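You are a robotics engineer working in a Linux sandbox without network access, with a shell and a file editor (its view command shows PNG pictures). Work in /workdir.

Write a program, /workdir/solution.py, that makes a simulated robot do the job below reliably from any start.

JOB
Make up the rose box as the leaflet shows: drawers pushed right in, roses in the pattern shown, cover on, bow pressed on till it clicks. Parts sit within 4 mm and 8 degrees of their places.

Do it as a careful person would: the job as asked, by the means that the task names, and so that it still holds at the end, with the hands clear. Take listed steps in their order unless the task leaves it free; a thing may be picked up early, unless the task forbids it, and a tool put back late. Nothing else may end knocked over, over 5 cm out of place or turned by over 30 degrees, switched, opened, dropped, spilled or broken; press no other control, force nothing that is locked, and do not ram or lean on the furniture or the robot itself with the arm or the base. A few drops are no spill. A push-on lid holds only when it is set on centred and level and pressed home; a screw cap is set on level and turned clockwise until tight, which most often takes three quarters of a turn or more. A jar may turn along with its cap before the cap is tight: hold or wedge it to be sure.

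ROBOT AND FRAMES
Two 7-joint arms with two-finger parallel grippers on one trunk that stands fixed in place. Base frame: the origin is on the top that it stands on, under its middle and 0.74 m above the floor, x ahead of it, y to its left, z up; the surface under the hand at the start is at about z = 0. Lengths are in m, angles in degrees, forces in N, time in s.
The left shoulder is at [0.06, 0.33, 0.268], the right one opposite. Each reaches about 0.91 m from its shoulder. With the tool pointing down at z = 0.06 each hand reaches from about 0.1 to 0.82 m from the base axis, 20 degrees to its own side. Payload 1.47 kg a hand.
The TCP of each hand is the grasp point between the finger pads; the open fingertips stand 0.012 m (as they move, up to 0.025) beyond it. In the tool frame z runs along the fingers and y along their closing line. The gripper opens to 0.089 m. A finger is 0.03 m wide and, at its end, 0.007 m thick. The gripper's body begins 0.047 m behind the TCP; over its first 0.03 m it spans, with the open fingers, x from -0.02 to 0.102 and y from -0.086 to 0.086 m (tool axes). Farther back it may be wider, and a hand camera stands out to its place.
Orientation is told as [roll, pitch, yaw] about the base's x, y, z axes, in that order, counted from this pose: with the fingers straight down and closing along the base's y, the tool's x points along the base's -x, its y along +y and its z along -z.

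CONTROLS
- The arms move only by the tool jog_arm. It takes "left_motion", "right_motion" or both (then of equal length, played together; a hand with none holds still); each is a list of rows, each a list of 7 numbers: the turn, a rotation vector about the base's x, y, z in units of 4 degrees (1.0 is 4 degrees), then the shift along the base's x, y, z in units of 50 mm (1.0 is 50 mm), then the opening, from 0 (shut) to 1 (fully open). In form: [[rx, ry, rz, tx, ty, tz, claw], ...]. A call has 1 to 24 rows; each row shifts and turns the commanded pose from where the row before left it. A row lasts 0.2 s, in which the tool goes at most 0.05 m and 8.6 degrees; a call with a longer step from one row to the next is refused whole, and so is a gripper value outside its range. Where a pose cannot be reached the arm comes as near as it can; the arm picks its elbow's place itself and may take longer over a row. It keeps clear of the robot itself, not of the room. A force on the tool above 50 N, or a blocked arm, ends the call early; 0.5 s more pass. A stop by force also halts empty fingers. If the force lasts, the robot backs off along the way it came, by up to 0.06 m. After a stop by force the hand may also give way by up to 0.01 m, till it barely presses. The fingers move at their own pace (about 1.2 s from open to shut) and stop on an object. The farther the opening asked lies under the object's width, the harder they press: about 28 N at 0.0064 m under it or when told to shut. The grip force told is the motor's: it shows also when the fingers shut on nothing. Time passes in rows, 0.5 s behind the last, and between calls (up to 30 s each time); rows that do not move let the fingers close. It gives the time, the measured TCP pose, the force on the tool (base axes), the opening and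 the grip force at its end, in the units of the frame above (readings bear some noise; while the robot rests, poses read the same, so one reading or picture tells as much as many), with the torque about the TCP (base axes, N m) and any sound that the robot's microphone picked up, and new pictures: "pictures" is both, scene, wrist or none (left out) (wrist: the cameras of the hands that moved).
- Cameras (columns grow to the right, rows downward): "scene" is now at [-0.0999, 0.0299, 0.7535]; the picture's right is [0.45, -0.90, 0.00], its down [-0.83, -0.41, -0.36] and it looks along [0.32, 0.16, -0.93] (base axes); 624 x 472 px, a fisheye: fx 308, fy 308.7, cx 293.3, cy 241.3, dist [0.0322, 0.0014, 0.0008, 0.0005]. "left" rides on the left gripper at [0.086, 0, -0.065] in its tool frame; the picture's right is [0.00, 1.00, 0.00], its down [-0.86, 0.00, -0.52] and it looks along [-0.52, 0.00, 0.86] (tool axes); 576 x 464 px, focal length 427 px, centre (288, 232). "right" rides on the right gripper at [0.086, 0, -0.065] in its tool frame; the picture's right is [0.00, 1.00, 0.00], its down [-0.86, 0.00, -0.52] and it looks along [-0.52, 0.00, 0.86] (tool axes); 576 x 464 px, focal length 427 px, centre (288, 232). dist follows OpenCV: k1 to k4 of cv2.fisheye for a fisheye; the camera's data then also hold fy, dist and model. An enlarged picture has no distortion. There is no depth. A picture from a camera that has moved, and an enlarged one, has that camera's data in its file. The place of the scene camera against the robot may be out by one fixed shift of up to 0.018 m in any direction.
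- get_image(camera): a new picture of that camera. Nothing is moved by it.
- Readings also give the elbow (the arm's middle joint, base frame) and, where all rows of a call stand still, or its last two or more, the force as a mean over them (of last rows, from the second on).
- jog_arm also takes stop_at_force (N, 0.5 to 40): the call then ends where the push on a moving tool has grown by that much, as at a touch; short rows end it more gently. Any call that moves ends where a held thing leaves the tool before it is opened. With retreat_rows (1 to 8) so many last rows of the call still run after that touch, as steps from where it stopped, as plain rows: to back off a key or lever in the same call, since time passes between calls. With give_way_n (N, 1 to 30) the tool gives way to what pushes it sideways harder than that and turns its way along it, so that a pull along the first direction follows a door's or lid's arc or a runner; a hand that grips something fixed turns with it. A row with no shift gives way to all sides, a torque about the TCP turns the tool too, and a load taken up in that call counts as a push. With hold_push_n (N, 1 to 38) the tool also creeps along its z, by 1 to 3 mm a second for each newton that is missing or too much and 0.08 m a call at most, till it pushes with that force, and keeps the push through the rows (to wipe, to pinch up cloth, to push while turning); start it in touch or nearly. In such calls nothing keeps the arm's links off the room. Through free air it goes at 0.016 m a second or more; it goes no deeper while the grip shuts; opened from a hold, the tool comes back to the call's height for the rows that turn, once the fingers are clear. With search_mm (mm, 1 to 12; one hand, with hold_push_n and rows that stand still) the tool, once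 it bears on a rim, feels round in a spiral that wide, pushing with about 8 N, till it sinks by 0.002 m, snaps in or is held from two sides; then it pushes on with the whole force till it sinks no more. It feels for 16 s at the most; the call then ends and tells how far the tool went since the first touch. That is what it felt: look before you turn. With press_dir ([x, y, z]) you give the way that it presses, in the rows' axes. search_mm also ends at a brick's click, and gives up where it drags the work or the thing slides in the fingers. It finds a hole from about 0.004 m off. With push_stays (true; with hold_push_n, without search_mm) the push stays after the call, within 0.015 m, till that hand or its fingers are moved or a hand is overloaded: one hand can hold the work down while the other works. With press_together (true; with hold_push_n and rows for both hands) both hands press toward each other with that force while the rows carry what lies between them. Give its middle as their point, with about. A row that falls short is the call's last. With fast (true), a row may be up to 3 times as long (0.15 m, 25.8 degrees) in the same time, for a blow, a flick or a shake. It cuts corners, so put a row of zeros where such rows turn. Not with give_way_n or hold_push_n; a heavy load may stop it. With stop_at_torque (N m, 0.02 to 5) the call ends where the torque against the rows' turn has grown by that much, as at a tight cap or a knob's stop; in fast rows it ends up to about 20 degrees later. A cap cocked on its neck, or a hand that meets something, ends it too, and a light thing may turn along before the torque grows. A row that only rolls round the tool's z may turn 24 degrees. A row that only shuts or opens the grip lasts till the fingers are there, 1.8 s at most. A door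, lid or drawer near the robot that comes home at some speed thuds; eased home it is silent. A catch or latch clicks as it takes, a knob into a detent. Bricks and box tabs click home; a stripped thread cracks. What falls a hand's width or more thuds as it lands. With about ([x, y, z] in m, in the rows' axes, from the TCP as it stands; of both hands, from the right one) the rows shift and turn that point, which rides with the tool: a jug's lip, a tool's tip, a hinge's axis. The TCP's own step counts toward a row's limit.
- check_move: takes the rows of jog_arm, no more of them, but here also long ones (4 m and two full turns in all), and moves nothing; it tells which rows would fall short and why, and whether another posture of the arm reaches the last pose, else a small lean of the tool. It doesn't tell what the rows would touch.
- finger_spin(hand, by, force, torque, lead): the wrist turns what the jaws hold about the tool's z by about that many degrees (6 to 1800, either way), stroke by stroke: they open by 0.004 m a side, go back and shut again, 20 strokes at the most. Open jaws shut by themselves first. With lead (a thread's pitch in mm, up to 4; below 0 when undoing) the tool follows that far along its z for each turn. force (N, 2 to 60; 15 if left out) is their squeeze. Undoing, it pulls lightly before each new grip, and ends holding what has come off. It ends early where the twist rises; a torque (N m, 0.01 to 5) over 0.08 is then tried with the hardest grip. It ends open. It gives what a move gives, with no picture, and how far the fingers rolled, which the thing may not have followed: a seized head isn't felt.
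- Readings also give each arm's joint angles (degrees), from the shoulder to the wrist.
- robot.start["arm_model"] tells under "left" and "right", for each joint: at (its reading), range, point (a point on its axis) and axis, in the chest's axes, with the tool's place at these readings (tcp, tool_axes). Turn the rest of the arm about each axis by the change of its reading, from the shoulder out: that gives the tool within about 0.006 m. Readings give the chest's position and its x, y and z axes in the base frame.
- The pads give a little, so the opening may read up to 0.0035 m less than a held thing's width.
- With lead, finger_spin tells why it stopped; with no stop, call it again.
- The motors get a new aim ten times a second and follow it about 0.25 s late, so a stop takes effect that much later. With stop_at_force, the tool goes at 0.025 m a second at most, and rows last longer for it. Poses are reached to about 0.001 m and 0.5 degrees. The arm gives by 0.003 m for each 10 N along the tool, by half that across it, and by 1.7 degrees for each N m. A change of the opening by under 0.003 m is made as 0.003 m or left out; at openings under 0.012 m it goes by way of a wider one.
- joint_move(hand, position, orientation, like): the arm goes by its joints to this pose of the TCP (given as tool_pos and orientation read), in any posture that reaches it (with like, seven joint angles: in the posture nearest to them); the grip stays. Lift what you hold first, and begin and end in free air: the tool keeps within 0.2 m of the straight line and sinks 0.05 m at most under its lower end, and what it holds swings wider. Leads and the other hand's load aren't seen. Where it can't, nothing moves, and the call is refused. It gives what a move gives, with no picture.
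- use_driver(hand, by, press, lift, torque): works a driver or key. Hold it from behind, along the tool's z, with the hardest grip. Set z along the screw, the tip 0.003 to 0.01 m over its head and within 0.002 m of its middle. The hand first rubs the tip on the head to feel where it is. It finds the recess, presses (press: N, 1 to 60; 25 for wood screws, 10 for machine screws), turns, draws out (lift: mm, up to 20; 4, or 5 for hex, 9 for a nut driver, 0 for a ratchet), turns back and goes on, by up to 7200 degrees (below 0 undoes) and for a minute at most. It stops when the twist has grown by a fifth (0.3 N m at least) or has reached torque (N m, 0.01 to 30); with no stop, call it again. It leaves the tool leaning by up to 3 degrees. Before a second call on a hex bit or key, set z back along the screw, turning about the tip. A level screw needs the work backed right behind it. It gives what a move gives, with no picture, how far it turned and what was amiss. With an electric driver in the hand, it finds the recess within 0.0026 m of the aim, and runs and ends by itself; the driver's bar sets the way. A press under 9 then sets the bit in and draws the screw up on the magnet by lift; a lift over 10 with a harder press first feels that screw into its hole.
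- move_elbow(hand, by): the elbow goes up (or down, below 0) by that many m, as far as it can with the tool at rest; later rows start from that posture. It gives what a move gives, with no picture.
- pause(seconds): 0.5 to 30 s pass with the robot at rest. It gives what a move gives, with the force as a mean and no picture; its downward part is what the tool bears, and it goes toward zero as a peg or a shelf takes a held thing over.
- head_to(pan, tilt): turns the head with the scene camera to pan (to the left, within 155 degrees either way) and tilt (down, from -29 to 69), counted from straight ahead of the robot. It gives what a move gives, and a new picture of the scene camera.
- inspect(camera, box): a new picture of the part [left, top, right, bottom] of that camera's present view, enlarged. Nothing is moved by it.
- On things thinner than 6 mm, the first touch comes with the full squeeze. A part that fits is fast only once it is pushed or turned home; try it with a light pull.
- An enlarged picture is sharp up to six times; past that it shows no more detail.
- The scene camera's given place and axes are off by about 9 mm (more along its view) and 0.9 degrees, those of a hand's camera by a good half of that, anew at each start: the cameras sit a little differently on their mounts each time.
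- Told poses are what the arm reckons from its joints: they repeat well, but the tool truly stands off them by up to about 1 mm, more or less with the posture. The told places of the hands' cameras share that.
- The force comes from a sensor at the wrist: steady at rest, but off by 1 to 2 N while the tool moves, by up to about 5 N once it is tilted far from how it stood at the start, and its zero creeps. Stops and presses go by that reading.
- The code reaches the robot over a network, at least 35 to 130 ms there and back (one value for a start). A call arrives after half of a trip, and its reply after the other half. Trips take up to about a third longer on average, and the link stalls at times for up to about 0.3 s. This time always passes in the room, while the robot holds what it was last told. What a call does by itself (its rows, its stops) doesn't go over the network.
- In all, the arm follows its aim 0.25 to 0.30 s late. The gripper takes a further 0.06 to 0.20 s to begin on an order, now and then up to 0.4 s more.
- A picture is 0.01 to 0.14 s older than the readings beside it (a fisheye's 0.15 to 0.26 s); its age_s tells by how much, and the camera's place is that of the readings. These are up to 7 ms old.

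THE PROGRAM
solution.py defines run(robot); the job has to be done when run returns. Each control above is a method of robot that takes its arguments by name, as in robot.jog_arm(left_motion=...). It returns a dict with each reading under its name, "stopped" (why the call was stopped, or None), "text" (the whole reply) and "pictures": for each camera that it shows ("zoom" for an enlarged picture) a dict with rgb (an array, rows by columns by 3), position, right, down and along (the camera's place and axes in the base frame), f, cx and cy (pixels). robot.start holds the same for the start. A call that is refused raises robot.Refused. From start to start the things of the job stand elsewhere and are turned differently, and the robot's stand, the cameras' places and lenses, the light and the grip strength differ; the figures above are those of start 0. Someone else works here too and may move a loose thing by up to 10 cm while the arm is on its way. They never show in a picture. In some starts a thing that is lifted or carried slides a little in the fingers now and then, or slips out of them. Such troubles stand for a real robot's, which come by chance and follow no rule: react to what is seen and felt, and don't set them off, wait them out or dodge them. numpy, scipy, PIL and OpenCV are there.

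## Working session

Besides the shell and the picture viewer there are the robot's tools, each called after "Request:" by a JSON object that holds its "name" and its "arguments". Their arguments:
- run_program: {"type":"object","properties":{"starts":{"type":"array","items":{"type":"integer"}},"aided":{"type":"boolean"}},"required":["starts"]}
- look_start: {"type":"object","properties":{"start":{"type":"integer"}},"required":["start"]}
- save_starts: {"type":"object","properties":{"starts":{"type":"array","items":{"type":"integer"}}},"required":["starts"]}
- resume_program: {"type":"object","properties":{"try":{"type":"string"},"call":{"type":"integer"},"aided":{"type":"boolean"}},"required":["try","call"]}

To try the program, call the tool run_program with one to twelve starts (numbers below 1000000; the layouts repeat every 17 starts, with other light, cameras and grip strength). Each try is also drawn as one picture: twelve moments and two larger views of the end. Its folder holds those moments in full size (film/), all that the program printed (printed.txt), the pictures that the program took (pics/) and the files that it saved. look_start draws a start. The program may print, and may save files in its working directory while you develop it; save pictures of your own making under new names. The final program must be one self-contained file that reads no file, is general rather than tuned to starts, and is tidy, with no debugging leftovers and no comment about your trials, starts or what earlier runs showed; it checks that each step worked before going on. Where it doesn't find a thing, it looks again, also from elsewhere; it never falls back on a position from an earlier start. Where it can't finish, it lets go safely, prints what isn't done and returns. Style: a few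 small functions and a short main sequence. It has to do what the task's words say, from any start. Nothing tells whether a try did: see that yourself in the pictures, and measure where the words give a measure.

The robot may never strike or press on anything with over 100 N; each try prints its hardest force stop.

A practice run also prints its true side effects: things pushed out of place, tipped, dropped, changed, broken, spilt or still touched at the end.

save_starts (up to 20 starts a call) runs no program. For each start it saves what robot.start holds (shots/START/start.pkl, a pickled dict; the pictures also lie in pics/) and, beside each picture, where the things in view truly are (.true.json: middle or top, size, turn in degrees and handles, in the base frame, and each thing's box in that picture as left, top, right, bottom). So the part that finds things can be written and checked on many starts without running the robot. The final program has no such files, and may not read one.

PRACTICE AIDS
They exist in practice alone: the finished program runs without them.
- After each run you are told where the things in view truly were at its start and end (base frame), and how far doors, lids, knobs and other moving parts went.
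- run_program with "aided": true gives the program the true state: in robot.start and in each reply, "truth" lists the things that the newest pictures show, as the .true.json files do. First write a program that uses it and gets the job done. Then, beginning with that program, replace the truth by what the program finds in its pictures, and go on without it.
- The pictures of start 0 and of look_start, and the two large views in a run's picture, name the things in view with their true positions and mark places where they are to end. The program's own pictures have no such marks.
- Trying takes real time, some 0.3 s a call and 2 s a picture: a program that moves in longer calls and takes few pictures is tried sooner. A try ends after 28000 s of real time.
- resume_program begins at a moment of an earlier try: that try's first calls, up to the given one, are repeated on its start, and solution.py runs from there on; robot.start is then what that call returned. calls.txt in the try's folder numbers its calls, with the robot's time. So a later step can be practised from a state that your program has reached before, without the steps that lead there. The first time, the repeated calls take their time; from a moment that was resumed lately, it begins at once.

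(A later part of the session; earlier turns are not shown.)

```bash
cd /workdir; ls; ls runs | tail -20; wc -l src/*; cat dev/build.py
```

```text
dev
pics
runs
shots
solution.py
src
start0
tmp
029_start4
029_start6
029_start9
030_start4
030_start6
030_start7
030_start8
031_start4
031_start6
031_start7
031_start8
032_start6
033_start6
034_start10
034_start11
034_start12
034_start13
034_start14
034_start15
034_start16
    55 src/00_head.py
   165 src/10_geometry.py
   141 src/15_camera.py
   303 src/16_things.py
    94 src/17_table.py
   353 src/20_arm.py
   226 src/30_survey.py
   270 src/40_handling.py
   254 src/50_fitting.py
   144 src/60_room.py
   114 src/90_main.py
  2119 total
"""build.py [--final] [--resume pkl] [--only code] [--trace a,b]"""
import argparse,glob
p=argparse.ArgumentParser(); p.add_argument('--final',action='store_true'); p.add_argument('--resume',default=''); p.add_argument('--only',default=''); p.add_argument('--trace',default=''); p.add_argument('--abort',action='store_true')
a=p.parse_args()
src=''.join(open(f).read() for f in sorted(glob.glob('/workdir/src/*.py')))
if a.final: src=''.join(l for l in src.splitlines(True) if not l.lstrip().startswith('_say(')); assert '_say' not in src and '_err' not in src
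if not a.final:
    import os
    if a.only.endswith('.py'): a.only=open(a.only).read()
    src+=f"\n_RESUME={(os.path.abspath(a.resume) if a.resume else '')!r}; _ONLY={a.only!r}; _ABORT={a.abort}; _TRACE={[t for t in a.trace.split(',') if t]!r}\n"+open('/workdir/dev/harness.py').read()
open('/workdir/solution.py','w').write(src); compile(src,'solution.py','exec'); print(len(src.split('\n')),'lines')
```

```bash
cd /workdir; cat src/40_handling*
```

```text
# ---------------------------------------------------------------- taking and putting down

@dataclass
class Grip:
    """How things of a kind are held."""
    point: tuple  # between the fingers' ends, in the thing's axes
    depth: float  # of that point beyond the TCP
    wide: float  # the gap that clears the thing
    tight: float  # the gap that is asked for to hold it
    width: tuple  # least and most of the gap that holds it
    lift: float  # the height that frees it from where it stands
    spins: range  # turns about its own z that leave it the same


GRIPS = {
    "drawer": Grip((0, -0.033, 0.017), 0.016, 0.071, 0.0515, (0.0535, 0.06), 0.05, range(1)),
    "cover": Grip((0, 0, 0.064), 0.018, 0.04, 0.004, (0.008, 0.018), 0.07, range(0, 360, 180)),
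    "bow": Grip((0, 0, 0.019), 0.018, 0.045, 0.008, (0.013, 0.032), 0.04, range(0, 360, 30)),
    **dict.fromkeys(COLOURS, Grip((0, 0, 0), 0.02, 0.05, 0.0266, (0.0288, 0.039), 0.055, range(0, 360, 15))),
}


def seats_for(thing, seats):
    return [seat for seat in seats if SEATS[seat][0] == thing.kind]


def lean(axes):
    return np.degrees(np.arccos(np.clip(-axes[2, 2], -1, 1)))


def grip_pose(thing, axes):
    grip = GRIPS[thing.kind]
    return thing.place(grip.point) - grip.depth * axes[:, 2], axes


def holds(thing):
    """The ways in which a thing can lie in the hand, each with a cost; the cheapest first."""
    if thing.is_rose:
        nods = range(-60, 61, 15) if thing.tilt < 10 else range(-170, 171, 10)
        angles = [(0.02 * abs(nod) + 0.6 * (nod > 0), 0, nod) for nod in nods]
    else:
        yaws = {"drawer": (90, -90), "cover": range(0, 180, 30), "bow": [0]}[thing.kind]
        nods = (0, 12, -12, 24, -24) if thing.kind == "drawer" else (0, 14, -14)
        angles = [(0.06 * abs(nod), yaw, nod) for nod, yaw in product(nods, yaws)]
    model = Thing(thing.kind, np.zeros(3))
    return [(cost, model.seen_from(*grip_pose(model, tool_axes(yaw, nod)))) for cost, yaw, nod in sorted(angles)]


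def tool_pose(held, goal):
    """Where the tool is when what it holds is at a goal."""
    axes = goal.axes @ held.axes.T
    return goal.pos - axes @ held.pos, axes


def tool_poses(held, goal, slope=0.2):
    """The same for each spin that leaves the thing as it is, as far as the fingers point down and close about level."""
    poses = (tool_pose(held, replace(goal, axes=goal.axes @ turn("Z", spin))) for spin in GRIPS[goal.kind].spins)
    return [(pos, axes) for pos, axes in poses if lean(axes) < 68 and abs(axes[2, 1]) < slope]


def looking_down(axes):
    """Tool axes to look with before a grip: the grip's own, or more upright ones if the camera would look along the table."""
    if axes[2, 0] > -0.1:
        return [axes]
    return [tool_axes(heading(-axes[:, 0]), nod) for nod in ((0,) if axes[2, 0] > -0.45 else (0, -18))]


def take_moves(arm, held, thing):
    grip, moves = GRIPS[thing.kind], []
    target, distance = {"cover": (thing.pos + 0.05 * UP, 0.3), "drawer": (thing.pos + 0.02 * UP, 0.22)}.get(
        thing.kind, (thing.place(grip.point), 0.2))
    skews = (0, 12, -12, 24, -24) if 45 < thing.tilt < 145 else [0]  # a lying rose turns along with the shutting fingers
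    for (_, square_axes), skew in product(tool_poses(held, thing, 0.2 + 0.32 * (thing.tilt > 45)), skews):
        pos, axes = grip_pose(thing, turn("Z", skew) @ square_axes)
        cost = 0.06 * abs(skew) + 0.03 * max(lean(axes) - 45, 0) + 4 * abs(axes[2, 1])
        for rank, sighting in enumerate(looking_down(axes)):
            poses = [aimed(sighting, target, distance), (pos + 0.04 * UP, axes), (pos, axes)]
            moves.append(Move(arm, poses, cost + 0.5 * rank, grip.wide, lift=grip.lift + 0.04))
    return moves


def can_take(arms, thing, ignore):
    return any(best_move(take_moves(arm, held, thing), ignore) for (_, held), arm in product(holds(thing), arms))


def put_moves(arm, held, goal):
    grip = GRIPS[goal.kind]
    return [Move(arm, [(pos + (grip.lift + 0.04) * UP, axes), (pos + 0.012 * UP, axes), (pos, axes)], 0, grip.wide, held)
            for pos, axes in tool_poses(held, goal)]


@dataclass
class Plan:
    """An arm takes a thing so that it lies in the hand in a way that suits a goal."""
    cost: float
    arm: Arm
    thing: Thing
    held: Thing
    goal: object


def plans(arms, thing, goals, moves_to, ignore=()):
    """Plans to take a thing to one of the goals, where moves_to(arm, held, goal) are the moves that put it there."""
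    ignore = [thing, *ignore]
    for (cost, held), arm in product(holds(thing), sorted(arms, key=lambda arm: norm(thing.pos - SHOULDER[arm.side]))):
        taking = best_move(take_moves(arm, held, thing), ignore) if any(moves_to(arm, held, goal) for goal in goals) else None
        for goal in goals if taking else ():
            putting = best_move(moves_to(arm, held, goal), ignore)
            if putting:
                yield Plan(cost + taking.cost + putting.cost, arm, thing, held, goal)


def good_plan(options, enough=2.2):
    """The first of the plans that is cheap enough, a bar that drops with each one; else the cheapest, or None."""
    best = None
    for count, option in enumerate(options):
        best = option if best is None or option.cost < best.cost else best
        if best.cost < enough + 0.3 * count:
            break
    return best


def hover(plan):
    """Brings the open fingers just above a thing, looking twice on the way; gives the thing as it is seen."""
    arm, thing, table = plan.arm, plan.thing, plan.arm.table
    move = begin(take_moves(arm, plan.held, thing), [thing])
    if not move:
        raise Trouble(f"there is no way to a {NAMES[thing.kind]}")
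    arm.set_gap(FULL_GAP)
    seen = sight(table, [arm.view()], thing)
    if seen and seen.kind == thing.kind and norm((seen.pos - thing.pos)[:2]) < 0.015:
        swivel = wrap(seen.yaw - thing.yaw, 180) * (thing.kind == "drawer" or 10 < thing.tilt < 150)
        pos, axes = grip_pose(seen, turn("Z", swivel) @ move.poses[-1][1])
        arm.go(pos + 0.04 * UP, axes)
        close = search([arm.view()], [replace(seen, kind="peg") if seen.kind == "cover" else seen], 0.02, 0.0012)[0]
        _say('hover', _err(seen), (close.pos - seen.pos).round(4), round(close.score, 2))
        if close.score > 0.2 and norm(close.pos - seen.pos) < 0.008:
            return table.update(thing, seen.moved((close.pos - seen.pos) * (0.5 if axes[2, 0] > -0.3 else 0)))
    raise Trouble(f"a {NAMES[thing.kind]} is not where it was")


def take(plan):
    """Takes a thing and lifts it; tells if it did, as the thing may turn out to lie otherwise."""
    arm, grip, thing = plan.arm, GRIPS[plan.thing.kind], hover(plan)
    pos, axes = grip_pose(thing, arm.axes)
    if thing.axes[:, 2] @ plan.thing.axes[:, 2] < 0.9:
        arm.go(arm.pos + 0.05 * UP)
        return False
    arm.set_gap(grip.wide)
    if arm.feel(pos, axes, force=4, expected=0.004) and arm.pos[2] > pos[2] + 0.004:
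        raise Trouble(f"the fingers met something above a {NAMES[thing.kind]}")
    if not grip.width[0] < arm.set_gap(grip.tight) < grip.width[1]:
        arm.set_gap(grip.wide)
        raise Trouble(f"the fingers missed a {NAMES[thing.kind]}")
    arm.table.things.remove(thing)
    axes = arm.axes.T @ thing.axes
    axes = plan.held.axes if thing.kind == "drawer" else turning(axes[:, 2], axes[:, 2] * [1, 0, 1]) @ axes
    point = (thing.place(grip.point) - arm.pos) @ arm.axes * [1, 0, 1]
    arm.held = replace(thing, pos=point - axes @ grip.point, axes=axes)
    arm.go(arm.pos + grip.lift * UP, step=0.012)
    arm.go(arm.pos + 0.04 * UP)
    return True


def put_down(arm, goal):
    """Sets what the hand holds on the table; tells if the arm found a way there."""
    move = begin(put_moves(arm, arm.held, goal))
    if not move:
        return False
    pos, axes = move.poses[-1]
    if arm.feel(pos - 0.004 * UP, axes) and arm.pos[2] > pos[2] + 0.015:
        arm.table.reserved.append(goal)
        raise Trouble(f"the place for the {NAMES[goal.kind]} is not free")
    arm.release(GRIPS[goal.kind].wide)
    arm.table.things.append(goal)
    arm.go(arm.pos + 0.09 * UP, step=0.015)
    return True


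def resting_poses(thing):
    """How a thing can rest on the table, at the origin. A rose lies."""
    if thing.is_rose:
        return [Thing(thing.kind, 0.02 * UP, turn("ZY", way, 100 if thing.tilt > 120 else 80)) for way in range(0, 360, 45)]
    yaws = {"drawer": range(0, 360, 45), "cover": (0, 45, 90, 135, thing.yaw), "bow": [0]}[thing.kind]
    return [Thing(thing.kind, np.zeros(3)).turned(yaw) for yaw in yaws]


def spots(table, thing, models, near):
    """Poses for a thing on bare table, well apart from each other; roomy ones near a point and clear of the robot first."""
    places = lattice((0.25, 0.6), 0.02) + [0.36, 0.05, 0]
    options = []
    for model in models:
        room = table.free_room(placed(model.balls(), places, np.eye(3)), [thing])
        costs = 4 * norm(places - near) + 8 * (0.25 - places[:, 0]).clip(0)
        costs += 20 * (0.08 - room).clip(0) + 25 * (0.03 - room).clip(0) + 3 * (room < 0.008)
        options += [(cost, model.moved(place)) for cost, place in zip(costs[room > 0.003], places[room > 0.003])]
    given = []
    for _, spot in sorted(options, key=lambda option: option[0]):
        if all(norm(spot.pos - other.pos) > 0.07 or abs(spot.axes - other.axes).max() > 0.9 for other in given):
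            given.append(spot)
            yield spot


def relays(bench, thing, onward):
    """Plans that take a thing to bare spots; with onward, their costs include taking it from there to its seat."""
    table, arms = bench.table, bench.free_arms
    seats = seats_for(thing, table.box.open_seats(range(len(SEATS))))[:1]
    for spot in islice(spots(table, thing, resting_poses(thing), at_height(thing.pos + table.box.pos, 0) / 2), 24):
        plan = good_plan(plans(arms, thing, [spot], put_moves))
        rest = plan and onward and good_plan(plans(arms, spot, seats, seat_moves, [thing]), 4)
        if rest or plan and not onward:
            yield replace(plan, cost=plan.cost + (rest.cost if rest else 0))


def set_aside(bench, thing, onward=True, worst=np.inf):
    """Moves a thing to a bare spot; tells if there was a way to, at less than a cost."""
    plan = can_take(bench.free_arms, thing, [thing]) and good_plan(relays(bench, thing, onward), 7 if onward else 4)
    if not plan or plan.cost > worst:
        return False
    _say('set aside', _err(thing), plan.arm.side, plan.goal.pos.round(2), round(plan.cost, 1), round(lean(plan.held.axes * -1)))
    if take(plan) and not put_down(plan.arm, plan.goal):
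        unload(plan.arm)
    return True


def unload(arm):
    """Puts what the hand holds on a bare spot; a rose is stood up only if it can't be laid down, as it may fall over."""
    thing, near = arm.load, at_height(arm.table.box.pos, 0)
    for models in (resting_poses(thing), [Thing(thing.kind, HEAD_TO_TIP * UP)] * thing.is_rose):
        models = [model for model in models if tool_poses(arm.held, model)]
        if any(put_down(arm, spot) for spot in islice(spots(arm.table, thing, models, near), 60)):
            return
    raise Trouble(f"there is no room to put the {NAMES[thing.kind]} down")


def nudge_moves(table, arms, thing, shift):
    """Moves that bring shut fingers down beside a thing and push it along."""
    way, balls = unit(shift), thing.balls()
    behind = ((balls[:, :3] - thing.pos) @ way - balls[:, 3]).min()
    start = at_height(thing.pos, table.floor(thing.pos) + 0.012) + (behind - 0.024) * way
    for arm, yaw, nod in product(arms, range(0, 360, 90), (0, 15, -15, 30, -30)):
        axes = tool_axes(heading(way) + yaw, nod)
        tips = (start + 0.1 * UP, start, start + shift + 0.012 * way)
        yield Move(arm, [(tip - 0.022 * axes[:, 2], axes) for tip in tips], 0.02 * abs(nod) + 0.5 * (yaw % 180 == 0), 0)


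def nudge(table, arms, thing):
    """Pushes a thing that can't be taken toward where it can."""
    balls, solids, options = thing.balls(), table.solids([thing]), []
    for angle, length in product(range(0, 360, 90 if thing.kind == "drawer" else 30), (0.04, 0.08, 0.12)):
        shift = turn("Z", thing.yaw + angle) @ [length, 0, 0]
        way = placed(balls, shift * np.linspace(0, 1, 7)[:, None], np.eye(3))
        gaps, room = clearance(way, solids).min(1), table.free_room(way[-1], [thing])
        if gaps.min() > min(gaps[0], 0.003) - 0.003 and room > -0.002:
            options.append((8 * length + 40 * (0.05 - room).clip(0), shift))
    shifts = (shift for _, shift in sorted(options, key=lambda option: option[0]))
    shifts = list(islice((shift for shift in shifts if best_move(nudge_moves(table, arms, thing, shift), [thing])), 6))
    if not shifts:
        raise Trouble(f"a {NAMES[thing.kind]} is out of reach")
    shift = next((shift for shift in shifts if can_take(arms, thing.moved(shift), [thing])), shifts[0])
    _say('nudge', _err(thing), shift.round(3), len(shifts))
    move = begin(nudge_moves(table, arms, thing, shift), [thing])
    if move:
        arm, (start, axes), (end, _) = move.arm, *move.poses[1:]
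        arm.set_gap(0)
        if not arm.feel(start, axes):
            arm.feel(end, axes, force=6)
            table.update(thing, thing.moved(shift))
```

```bash
cd /workdir; cat src/00_head.py src/17_table.py src/20_arm.py
```

```text
"""Make up the rose box: drawers in, roses in the leaflet's pattern, cover on, bow clicked on.

Lengths are in metres and angles in degrees. A thing's yaw turns its own axes about the base's z;
the box has its long side along its own x and its drawer slots toward its own -y.
"""
from collections import Counter
from copy import copy
from dataclasses import dataclass, field, replace
from functools import lru_cache
from heapq import heappop, heappush
from itertools import islice, product

import cv2
import numpy as np
from scipy import ndimage, optimize
from scipy.spatial.transform import Rotation

# The leaflet's pattern from above, back row first, with the drawers toward the viewer.
PATTERN = [["red", "white", "purple", "red"],
           ["white", "purple", "red", "white"],
           ["purple", "red", "white", "purple"]]

# The parts.
BOX_HALF, FOAM_HALF, RIM_Z, FOAM_Z = np.array([0.106, 0.081]), np.array([0.102, 0.077]), 0.066, 0.074
HOLES = np.array([[x, y, FOAM_Z] for y in (0.05, 0, -0.05) for x in (-0.075, -0.025, 0.025, 0.075)])
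SLOTS_X, SLOT_Z = (-0.05, 0.05), 0.003
DRAWER_HALF, DRAWER_Z, KNOB = np.array([0.028, 0.05]), 0.029, 0.013
HEAD_RADIUS, HEAD_TO_TOP, HEAD_TO_TIP = 0.02, 0.0165, 0.046
COVER_Z, PEG_Z, BOW_RADIUS, BOW_Z = 0.0535, 0.074, 0.036, 0.03
RACK_HALF, RACK_Z, STEM = np.array([0.08, 0.109]), 0.034, 0.027

# The sixteen seats in the box: what goes there, and where in the box's axes. The roses' are numbered as the holes.
SEATS = [(colour, hole + [0, 0, HEAD_TO_TIP - STEM]) for colour, hole in zip(sum(PATTERN, []), HOLES)]
SEATS += [("drawer", (x, DRAWER_HALF[1] - BOX_HALF[1], SLOT_Z)) for x in SLOTS_X]
SEATS += [("cover", (0, 0, RIM_Z)), ("bow", (0, 0, RIM_Z + COVER_Z))]
COVER, BOW = 14, 15
STAGES = {"drawers": (12, 13), "back row": range(4), "middle row": range(4, 8), "front row": range(8, 12),
          "cover": (COVER,), "bow": (BOW,)}

# The robot.
SHOULDER = {"left": np.array([0.06, 0.33, 0.268]), "right": np.array([0.06, -0.33, 0.268])}
JOINT_SIGN = {"left": np.array([-1, 1, -1, 1, -1, 1, -1]), "right": np.ones(7)}
JOINT_RANGE = np.array([[-135, -100, -105, 3, -110, -45, -170], [135, 112, 105, 177, 110, 165, 170]])  # as used
UPPER_ARM, FOREARM = np.array([0.0525, 0, 0.293]), np.array([-0.0775, 0, 0.3425])
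WRIST = np.array([-0.076, 0, 0.2468])
CAMERA_PLACE, CAMERA_TILT = np.array([0.086, 0, -0.065]), 31.0
FULL_GAP, FINGER_HALF = 0.0888, 0.015
LEAST_ROOM = 0.485  # that the shoulders need to each side; no wall stands nearer
WORST_COST = 9.0  # moves that cost more are not made
UP = np.array([0, 0, 1.0])
MIDDLE = np.array([0.33, 0.18, 0])  # of the part of the table that is searched


class Trouble(Exception):
    """A step did not work out."""


# ---------------------------------------------------------------- the table

def wall(way, room):
    return Block((2 + room) * np.array(way), (2, 2, 2))


class Table:
    """What is known of the table: the job's things, the walls, and where anything else stands."""
    CELL = 0.005

    def __init__(self):
        self.things = []
        self.walls = [wall((1, 0, 0), 0.68), wall((0, 1, 0), LEAST_ROOM), wall((0, -1, 0), 2)]  # until they are seen
        self.struck = []  # places where a hand has met something unseen
        self.reserved = []  # room that has to stay free, as things
        self.box_place = None  # where the box stood before it was shifted
        self.move, self.failed = None, []  # the move that was begun last, and those that did not work out
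        self.grid = square(np.array([0.38, 0.22, 0]), 164, self.CELL)[72:258]
        self.eye = UP  # of the scene camera
        self.known, self.clutter = np.zeros((2, *self.grid.shape[:2]), bool)
        self.to_clutter = self.to_unknown = np.ones(self.known.shape)

    box = property(lambda self: next(iter(self.all("box")), None))

    def all(self, *kinds):
        return [thing for thing in self.things if thing.kind in kinds]

    def update(self, old, new):
        self.things[self.things.index(old)] = new
        return new

    def solids(self, ignore=()):
        things = [solid for thing in self.things if thing not in ignore for solid in thing.solids()]
        return STAND + self.walls + self.struck + things

    def floor(self, point):
        """The height of what a thing at this place would lie on."""
        tops = [0.0]
        for thing in self.all("box", "rack", "cover"):
            half = BODIES[thing.kind][0][1]
            if (abs(thing.local(point)[:2]) < np.add(half[:2], 0.005)).all():
                tops.append(thing.pos[2] + half[2])
        return max(tops)

    def find_walls(self, view):
        """A wall stands where the table's colour gives way to the wall's for good, behind or to a side."""
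        view, xs, ys = view.without(self.things, 0.02), self.grid[:, 0, 0], self.grid[0, :, 1]
        behind = np.array([view.sample("wall", self.grid), view.sample("seen", self.grid)])
        left = behind[:, (xs > -0.02) & (xs < 0.72)].transpose(0, 2, 1)
        sides = (behind, xs, (1, 0, 0)), (left, ys, (0, 1, 0)), (left[:, ::-1], -ys[::-1], (0, -1, 0))
        for i, ((colour, seen), places, way) in enumerate(sides):
            shown = ndimage.minimum_filter1d(seen, 12, axis=0) > 0.9
            rises = ndimage.correlate1d(colour, np.repeat([-1, 1], 6) / 6, axis=0) * shown
            share = ndimage.uniform_filter1d(((colour * seen).sum(1) + 1) / (seen.sum(1) + 1), 5)
            lasts = np.r_[np.minimum.accumulate(share[::-1])[::-1][6:], np.ones(6)] > 0.35
            rise = rises.sum(1) / (shown.sum(1) + 10) * (places > (0.62 if way[0] else 0.42)) * lasts
            if rise.max() > 0.25:
                self.walls[i] = wall(way, max(places[rise.argmax()] - 0.035, LEAST_ROOM))

    def map_clutter(self, views, keep=True):
        """Notes what the scene view and further ones show besides the job's things, where that is not yet known."""
        known, clutter, self.eye = self.known.copy(), self.clutter.copy(), views[0].eye
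        to_walls = clearance(np.insert(self.grid, 3, 0.02, -1), self.walls)
        for view in (view.without(self.things, 0.014) for view in views):
            fresh = (view.sample("seen", self.grid) > 0.99) & ~known
            marks = (view.sample("other", self.grid) > 0.5) & (to_walls > 0)
            marks |= (view.sample("wall", self.grid) < 0.3) & (to_walls < -0.08)
            clutter |= ndimage.binary_opening(ndimage.binary_closing(marks & fresh, np.ones((3, 3))), np.ones((3, 3)))
            known |= fresh | (to_walls < 0)
        for thing in self.things:
            known |= clearance(np.insert(self.grid + thing.pos[2] * UP, 3, 0.018, -1), thing.solids()) < 0
        unknown = ndimage.binary_opening(~known, np.ones((5, 5))) | (self.grid[..., 0] < -0.03)
        joined = cv2.morphologyEx(np.uint8(clutter), cv2.MORPH_CLOSE, np.ones((19, 9))) > 0
        self.to_clutter, self.to_unknown = (ndimage.distance_transform_edt(~area) * self.CELL for area in (joined, unknown))
        if keep:
            self.known, self.clutter = known, clutter

    def room(self, balls, distances):
        cells = np.moveaxis((balls[..., :2] - self.grid[0, 0, :2]) / self.CELL, -1, 0)
        return ndimage.map_coordinates(distances, cells, order=1, mode="nearest") - balls[..., 3]

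    def clutter_gaps(self, balls):
        """How far balls are from the other things, which may reach up as far as they hide the table from the scene camera."""
        low = (balls[..., 2:3] - balls[..., 3:]).clip(0, 0.3)
        behind = np.concatenate([balls[..., :3] + (balls[..., :3] - self.eye) * low / (self.eye[2] - low), balls[..., 3:]], -1)
        return np.max([self.room(balls, self.to_clutter), self.room(behind, self.to_clutter) - 0.01, low[..., 0] - 0.28], 0)

    def free_room(self, balls, ignore=()):
        """How much bare table there is round each of some rows of balls; what wasn't seen counts in part."""
        solids = self.solids(ignore) + [solid for thing in self.reserved for solid in thing.solids()]
        return np.min([clearance(balls, solids), self.room(balls, self.to_clutter),
                       (self.room(balls, self.to_unknown) + 0.01).clip(0.005)], axis=(0, -1))


# ---------------------------------------------------------------- arms

@dataclass(eq=False)
class Move:
    """A way to do a step: the arm travels to the first pose and jogs through the others."""
    arm: "Arm"
    poses: list
    cost: float = 0.0
    gap: float = FULL_GAP
    held: Thing = None  # what the hand holds, in its tool axes
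    lift: float = 0.0  # by which the arm goes up from the last pose, if it doesn't go back the way it came
    postures: np.ndarray = None


def hand_with(gap, held):
    return np.r_[hand_balls(gap), held.balls()] if held else hand_balls(gap)


def closeness(move, solids):
    """A cost for bringing the hand, and what it holds on the way to the last pose, near to things."""
    hands = [hand_with(move.gap, move.held)] * max(len(move.poses) - 1, 1) + [hand_balls(move.gap)]
    balls = np.concatenate([placed(hand, *pose) for hand, pose in zip(hands, move.poses)])
    gaps = np.minimum(clearance(balls, solids), balls[:, 2] - balls[:, 3] + 0.003)
    cost = 25 * (0.008 - gaps).clip(0).sum() + 300 * (-gaps).clip(0).sum()
    cost += min(5.0, 60 * (0.005 - move.arm.table.clutter_gaps(balls)).clip(0).sum())
    return cost if gaps.min() > -0.003 else np.inf


def likeness(move, other):
    """Whether two moves end in much the same pose of the same arm."""
    (pos, axes), (other_pos, other_axes) = move.poses[-1], other.poses[-1]
    return move.arm is other.arm and norm(pos - other_pos) < 0.02 and abs(axes - other_axes).max() < 0.4


def ranked(moves, ignore=()):
    """Those of the moves that can be made, the cheapest first in closeness to things and in posture."""
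    moves = [move for move in moves if all(norm(pos - SHOULDER[move.arm.side]) < 0.88 for pos, _ in move.poses)]
    solids = moves[0].arm.table.solids(ignore) if moves else []
    for move in moves:
        move.cost += closeness(move, solids) + 0.1 * (1 - move.arm.axes[:, 0] @ move.poses[0][1][:, 0])
        move.cost += 2.5 * sum(likeness(move, failed) for failed in move.arm.table.failed)
    waiting, ready = sorted((move for move in moves if move.cost < WORST_COST), key=lambda move: move.cost), []
    while waiting or ready:
        if waiting and not (ready and ready[0].cost < waiting[0].cost + 0.6):
            move = waiting.pop(0)
            move.cost += move.arm.choose_postures(move, solids)
            ready = sorted(ready + [move] * int(move.cost < WORST_COST), key=lambda move: move.cost)
        else:
            yield ready.pop(0)


def best_move(moves, ignore=()):
    return next(ranked(moves, ignore), None)


class Arm:
    """One arm with its hand and its camera."""

    def __init__(self, side, robot, readings, table):
        self.side, self.robot, self.readings, self.table = side, robot, readings, table
        self.other = None
        self.asked_gap, self.held = FULL_GAP, None
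        self.home, self.resting = None, False
        self.clicked = False  # whether a click was heard in a move of this arm
        self.camera = Camera()

    pos = property(lambda self: np.array(self.readings[self.side + "_tool_pos"]))
    axes = property(lambda self: turn("xyz", *self.readings[self.side + "_orientation"]) @ tool_axes(0))
    joints = property(lambda self: np.array(self.readings[self.side + "_joint angles"]))
    gap = property(lambda self: self.readings[self.side + "_finger_gap"])
    load = property(lambda self: self.held.carried(self.pos, self.axes))

    def call(self, control, **arguments):
        """Uses a control; tells why it was stopped, if it was."""
        self.readings.update(getattr(self.robot, control)(**arguments))
        self.resting = False
        self.clicked |= any(sound in self.readings["text"].partition("heard")[2] for sound in ("snap", "click"))
        for arm in (self, self.other):
            if arm.held and arm.gap < arm.asked_gap + 0.0018:
                kind, arm.held = arm.held.kind, None
                raise Trouble(f"the {arm.side} hand has lost hold of the {NAMES[kind]}")
        return self.readings["stopped"]

    def nears_wall(self, pos, axes):
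        """Whether the elbow, which the robot places itself in a jog, would drift against a wall."""
        gaps = clearance(arm_balls(self.side, follow(self.side, self.joints, pos, axes))[:, 3:], self.table.walls).min(1)
        return gaps.min() < min(gaps[0] - 0.002, 0)

    def jog(self, pos=None, axes=None, step=0.03, rows=1, **options):
        """Goes straight to a pose; tells why it was stopped, if it was."""
        pos, axes = self.pos if pos is None else pos, self.axes if axes is None else axes
        if self.nears_wall(pos, axes):
            raise Trouble(f"the {self.side} elbow would come too near to a wall")
        shift, spin = pos - self.pos, Rotation.from_matrix(axes @ self.axes.T).as_rotvec(degrees=True)
        count = int(np.ceil(max(rows, norm(shift) / step, norm(spin) / 6)))
        row = [float(v) for v in (*spin / count / 4, *shift / count / 0.05, self.asked_gap / FULL_GAP)]
        for done in range(0, count, 24):
            stopped = self.call("jog_arm", **{self.side + "_motion": [row] * min(24, count - done)}, **options)
            if stopped:
                return stopped
        return None

    def go(self, pos, axes=None, step=0.03):
        """Goes a short way to a pose through free air; by the joints, where the elbow has to be kept off a wall."""
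        axes = self.axes if axes is None else axes
        if self.nears_wall(pos, axes):
            choices = inverse(self.side, pos, axes)
            choices = choices[clearance(arm_balls(self.side, choices)[:, 3:], self.table.walls).min(1) > 0]
            if len(choices) and self.swing(choices[norm(choices - self.joints).argmin()], pos, axes):
                return
        for _ in range(2):
            stopped = self.jog(pos, axes, step)
            if norm(self.pos - pos) < 0.004:
                return
            if stopped and "left the tool" not in stopped:
                break
        raise Trouble(f"the {self.side} arm was held up")

    def feel(self, pos, axes=None, force=3.0, step=0.005, expected=0.008):
        """Goes slowly toward a pose; tells whether it touched something.

        Farther from the pose than a touch is expected, it takes two stops at one place to count as one.
        """
        for attempt in range(4):
            before = self.pos
            if not self.jog(pos, axes, step, stop_at_force=force):
                return False
            if "blocked" in self.readings["stopped"]:
                raise Trouble(f"the {self.side} arm was held up")
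            if norm(self.pos - pos) < expected or attempt and norm(self.pos - before) < 0.003:
                break
        return True

    def set_gap(self, gap):
        """Asks the fingers for a gap and gives the one that they reach."""
        if abs(gap - self.asked_gap) > 1e-4:
            self.asked_gap = gap
            self.jog()
        return self.gap

    def lowest(self):
        """The height of the fingers' lowest point."""
        balls = placed(hand_balls(self.gap), self.pos, self.axes)
        return (balls[:, 2] - balls[:, 3]).min()

    def release(self, gap):
        thing, self.held = self.load, None
        self.set_gap(gap)
        return thing

    def hide_in(self, view):
        """Marks the arm and what it holds as not seen."""
        own = view.camera is self.camera
        model = hand_balls(self.gap)
        hand = placed(model, self.pos, self.axes)
        chain = np.r_[[[*SHOULDER[self.side][:2], 0, 0.06]], arm_balls(self.side, self.joints)[0], hand[[4, 3, 0]]]
        for link in range(4 if own else len(chain) - 1):
            view.hide(chain[link:link + 2])
        for side in (-1, 1):
            view.hide(hand[(side * model[:, 1] > 0) & (model[:, 0] < 0.05) & (model[:, 2] > -0.06)])
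        if self.held and not (own and (self.held.is_rose or self.held.kind == "cover")):
            view.hide(self.load.balls() + [0, 0, 0, 0.004])

    def view(self):
        view = View(self.camera, self.robot.get_image(camera=self.side)["pictures"][self.side])
        hide_robot(view, (self, self.other))
        return view

    def balls(self, joints):
        hand = placed(hand_with(self.gap, self.held), *forward(self.side, joints)[2:])
        return np.r_[arm_balls(self.side, joints)[0], hand[0], [[*SHOULDER[self.side], 0.075]]]

    def link_gaps(self, joints, solids, other_joints):
        """For rows of joint angles: the least room between the links and the room or the robot."""
        links = arm_balls(self.side, joints)
        hand = hand_balls(FULL_GAP)
        hand = placed(hand[hand[:, 3] > 0.014], *forward(self.side, joints)[2:])
        return np.min([clearance(links[:, 3:], solids).min(1), (links[:, 3:, 2] - links[:, 3:, 3]).min(1) - 0.03,
                       ball_gaps(np.concatenate([links, hand], 1), self.other.balls(other_joints)) - 0.03,
                       ball_gaps(hand, links[:, :4]) - 0.008, ball_gaps(links[:, -1:], links[:, :3]) + 0.02,
                       ball_gaps(hand, links[:, 6:8]) - 0.012, clearance(hand, [BEHIND]).min(1)], axis=0)

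    def posture_cost(self, joints, solids):
        gaps = self.link_gaps(joints, solids, self.other.home.postures[0] if self.other.home else self.other.joints)
        limit = np.minimum(joints - JOINT_RANGE[0], JOINT_RANGE[1] - joints).min(1)
        elbow = forward(self.side, joints)[0]
        return (np.where(gaps < 0, np.inf, 25 * (0.04 - gaps).clip(0)) + 0.12 * (15 - limit).clip(0)
                + 4 * (0.57 - elbow[:, 2]) + 0.004 * abs(joints[:, [2, 4]]).sum(1) + 0.04 * (55 - joints[:, 3]).clip(0))

    def choose_postures(self, move, solids):
        """Ranks the postures to begin a move in, and gives the cost of the best.

        In a jog the robot picks the posture itself, taken here as the nearest one. Where that one is not clear,
        another can be had at a cost, except on the way to the last pose.
        """
        stops, (pos, axes) = [], move.poses[-1]
        for pose in [(pos + move.lift * UP, axes)] * bool(move.lift) + move.poses[::-1]:
            choices = inverse(self.side, *pose)
            if not len(choices):
                return np.inf
            stops.insert(0, (choices, self.posture_cost(choices, solids)))
        first, cost = joints, _ = stops[0]
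        for number, (choices, costs) in enumerate(stops[1:] + ([] if move.lift else stops[-2::-1]), 2):
            steps = norm(joints[:, None] - choices[None])
            costs = costs + 0.03 * (steps - 60).clip(0) + 2 * (steps > steps.min(1, keepdims=True))
            picks = (steps + 1000 * (np.isinf(costs) & (number != len(move.poses)))).argmin(1)
            cost, joints = np.maximum(cost, costs[np.arange(len(picks)), picks]), choices[picks]
        cost = cost + 0.001 * abs(first - self.joints).sum(1)
        order = np.argsort(cost)
        move.postures = first[order[cost[order] < cost.min() + 1]][:18:3]
        return cost.min()

    def margins(self, joints):
        """For rows of joint angles: by how much the hand and the links keep more than their distance from things."""
        solids, poses = self.table.solids(), forward(self.side, joints)[2:]
        hand = placed(hand_with(self.gap, self.held), *poses)
        load = placed(self.held.balls() if self.held else np.zeros((1, 4)), *poses)
        return np.array([clearance(hand, solids).min(1) - 0.02, self.table.clutter_gaps(hand).min(1) - 0.01,
                         hand[..., 2].min(1) - 0.155, self.link_gaps(joints, solids, self.other.joints) - 0.01,
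                         ball_gaps(load, arm_balls(self.side, joints)[:, :4]) - 0.04,
                         ball_gaps(load, self.other.balls(self.other.joints)) - 0.04])

    def way_is_clear(self, start, end):
        """Whether a move by the joints stays near the straight line, and no nearer to things than at its ends."""
        joints = np.linspace(start, end, 17)
        pos = forward(self.side, joints)[2]
        off_line = norm(pos[:, None] - np.linspace(pos[0], pos[-1], 17)).min(1).max()
        if off_line > 0.18 or pos[:, 2].min() < pos[[0, -1], 2].min() - 0.04:
            return False
        margins = self.margins(joints)
        return (margins.min(1) > margins[:, [0, -1]].min(1).clip(None, 0) - 0.004).all()

    def swing(self, joints, pos, axes):
        """A move by the joints; tells whether the robot made it, and in that posture."""
        orientation = Rotation.from_matrix(axes @ tool_axes(0)).as_euler("xyz", degrees=True)
        try:
            stopped = self.call("joint_move", hand=self.side, position=pos.tolist(),
                                orientation=orientation.tolist(), like=joints.tolist())
        except self.robot.Refused:
            return False
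        if stopped:
            if "force" in stopped:
                self.table.struck.append(Block(self.pos - 0.1 * self.axes[:, 2], (0, 0, 0), radius=0.05))
            raise Trouble(f"the {self.side} arm was held up")
        return norm(np.subtract(*forward(self.side, [joints, self.joints])[0])) < 0.04

    def vias(self, goal):
        """Postures that may lead round things: above here and above the goal, high ones, and some in between."""
        vias, ends = [], np.array([self.joints, goal])
        for joints, pos, axes in zip(ends, *forward(self.side, ends)[2:]):
            above = inverse(self.side, pos + 0.1 * UP, axes)
            vias += list(above[np.argsort(norm(above - joints))[:1]])
        turns = [heading(pos - SHOULDER[self.side]) * JOINT_SIGN[self.side][0] for pos in forward(self.side, ends)[2]]
        for (lean, bend), base, roll in product(((-15, 110), (5, 75)), (np.mean(turns), *turns, 0), ends[:, 6]):
            vias.append([base, lean, 0, bend, 0, 180 - lean - bend, roll])
        between = np.linspace(*ends, 60) + np.random.default_rng(0).normal([0, -5, 0, -15, 0, 15, 0], 18, (60, 7))
        vias = np.vstack([vias, between.clip(*JOINT_RANGE)])
        return vias[(self.margins(vias).T >= self.margins(ends).min(1).clip(None, 0)).all(1)]

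    def route(self, goals, barred):
        """The postures along a short and clear way to one of the goals, none of them barred; empty if there is none."""
        nodes = np.vstack([self.joints, goals, self.vias(goals[0])])
        lengths = norm((nodes[:, None] - nodes[None]) * [1, 1, 1, 1, 1, 1, 0.4]) + 40
        ahead = np.r_[0, 3 * np.arange(len(goals)), lengths[len(goals) + 1:, 1:len(goals) + 1].min(1)]
        done = {i for i, node in enumerate(nodes) if i and any(abs(node - posture).max() < 3 for posture in barred)}
        queue, checks = [(0.0, [0])], 0
        while queue and checks < 500:
            cost, way = heappop(queue)
            last = way[-1]
            if last in done:
                continue
            checks += 1
            if last == 0 or self.way_is_clear(*nodes[way[-2:]]):
                if 0 < last <= len(goals):
                    return list(nodes[way[1:]])
                done.add(last)
                for node in set(range(len(nodes))) - done:
                    heappush(queue, (cost - ahead[last] + lengths[last, node] + ahead[node], way + [node]))
        return []

    def travel(self, move):
        """Takes the arm through free air to the first pose of a move; tells whether it got there."""
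        barred = []
        while len(barred) < 4:
            way = self.route(move.postures, barred)
            poses = [[part[0] for part in forward(self.side, via)[2:]] for via in way[:-1]] + move.poses[:1]
            refused = next((joints for joints, pose in zip(way, poses) if not self.swing(joints, *pose)), None)
            if refused is None:
                return bool(way)
            barred.append(refused)
        return False

    def rise(self, height):
        if self.pos[2] < height - 0.002:
            above = at_height(self.pos, height)
            if self.nears_wall(above, self.axes):
                return self.go(above)
            self.jog(above, step=0.01, stop_at_force=15)

    def choose_home(self):
        """Picks a place to rest: high, to the arm's own side and away from the box."""
        outward = -JOINT_SIGN[self.side][0]
        options = []
        for angle, spin in product(range(-15, 91, 15), (45, 90)):
            pos = at_height(SHOULDER[self.side], 0.41) + turn("Z", outward * angle) @ [0.41, 0, 0]
            near = max(0, 0.6 - norm(pos[:2] - self.table.box.pos[:2])) if self.table.box else 0
            cost = 8 * near + abs(angle - (0 if self.side == "left" else 30)) / 60
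            options.append(Move(self, [(pos, tool_axes(outward * (angle + spin)))], cost, self.gap, self.held))
        self.home, self.resting = best_move(options) or self.home, False

    def rest(self):
        if not self.resting and not self.travel(self.home):
            raise Trouble(f"the {self.side} arm finds no way to its rest")
        self.resting = True


def hide_robot(view, arms):
    for arm in arms:
        arm.hide_in(view)
    for solid in STAND[:3]:
        view.hide(solid.corners())


def begin(moves, ignore=()):
    """Takes an arm to the first pose of the best move that it finds a way to; gives that move, or None."""
    for move in islice(ranked(moves, ignore), 4):
        move.arm.other.rest()
        move.arm.table.move = move
        if move.arm.travel(move):
            return move
        move.arm.table.failed.append(move)
    return None


def aimed(axes, target, distance, slant=CAMERA_TILT):
    """The tool's pose in which its camera sees the target, at that slant to the fingers."""
    return target - axes @ (CAMERA_PLACE + distance * turn("Y", -slant)[:, 2]), axes


def look_moves(arms, target, distance, elevations=(88, 72, 59), yaws=range(0, 360, 30)):
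    """Moves that point a free hand's camera at a target."""
    for arm, elevation, yaw in product(arms, elevations, yaws):
        if not arm.held:
            pose = aimed(tool_axes(yaw, elevation - 90 + CAMERA_TILT), target, distance)
            yield Move(arm, [pose], 0.03 * abs(elevation - elevations[0]) + 0.3 * arm.resting)


def look(moves):
    """The picture from the best of some moves, or None if none can be made."""
    move = begin(moves)
    return move and move.arm.view()
```

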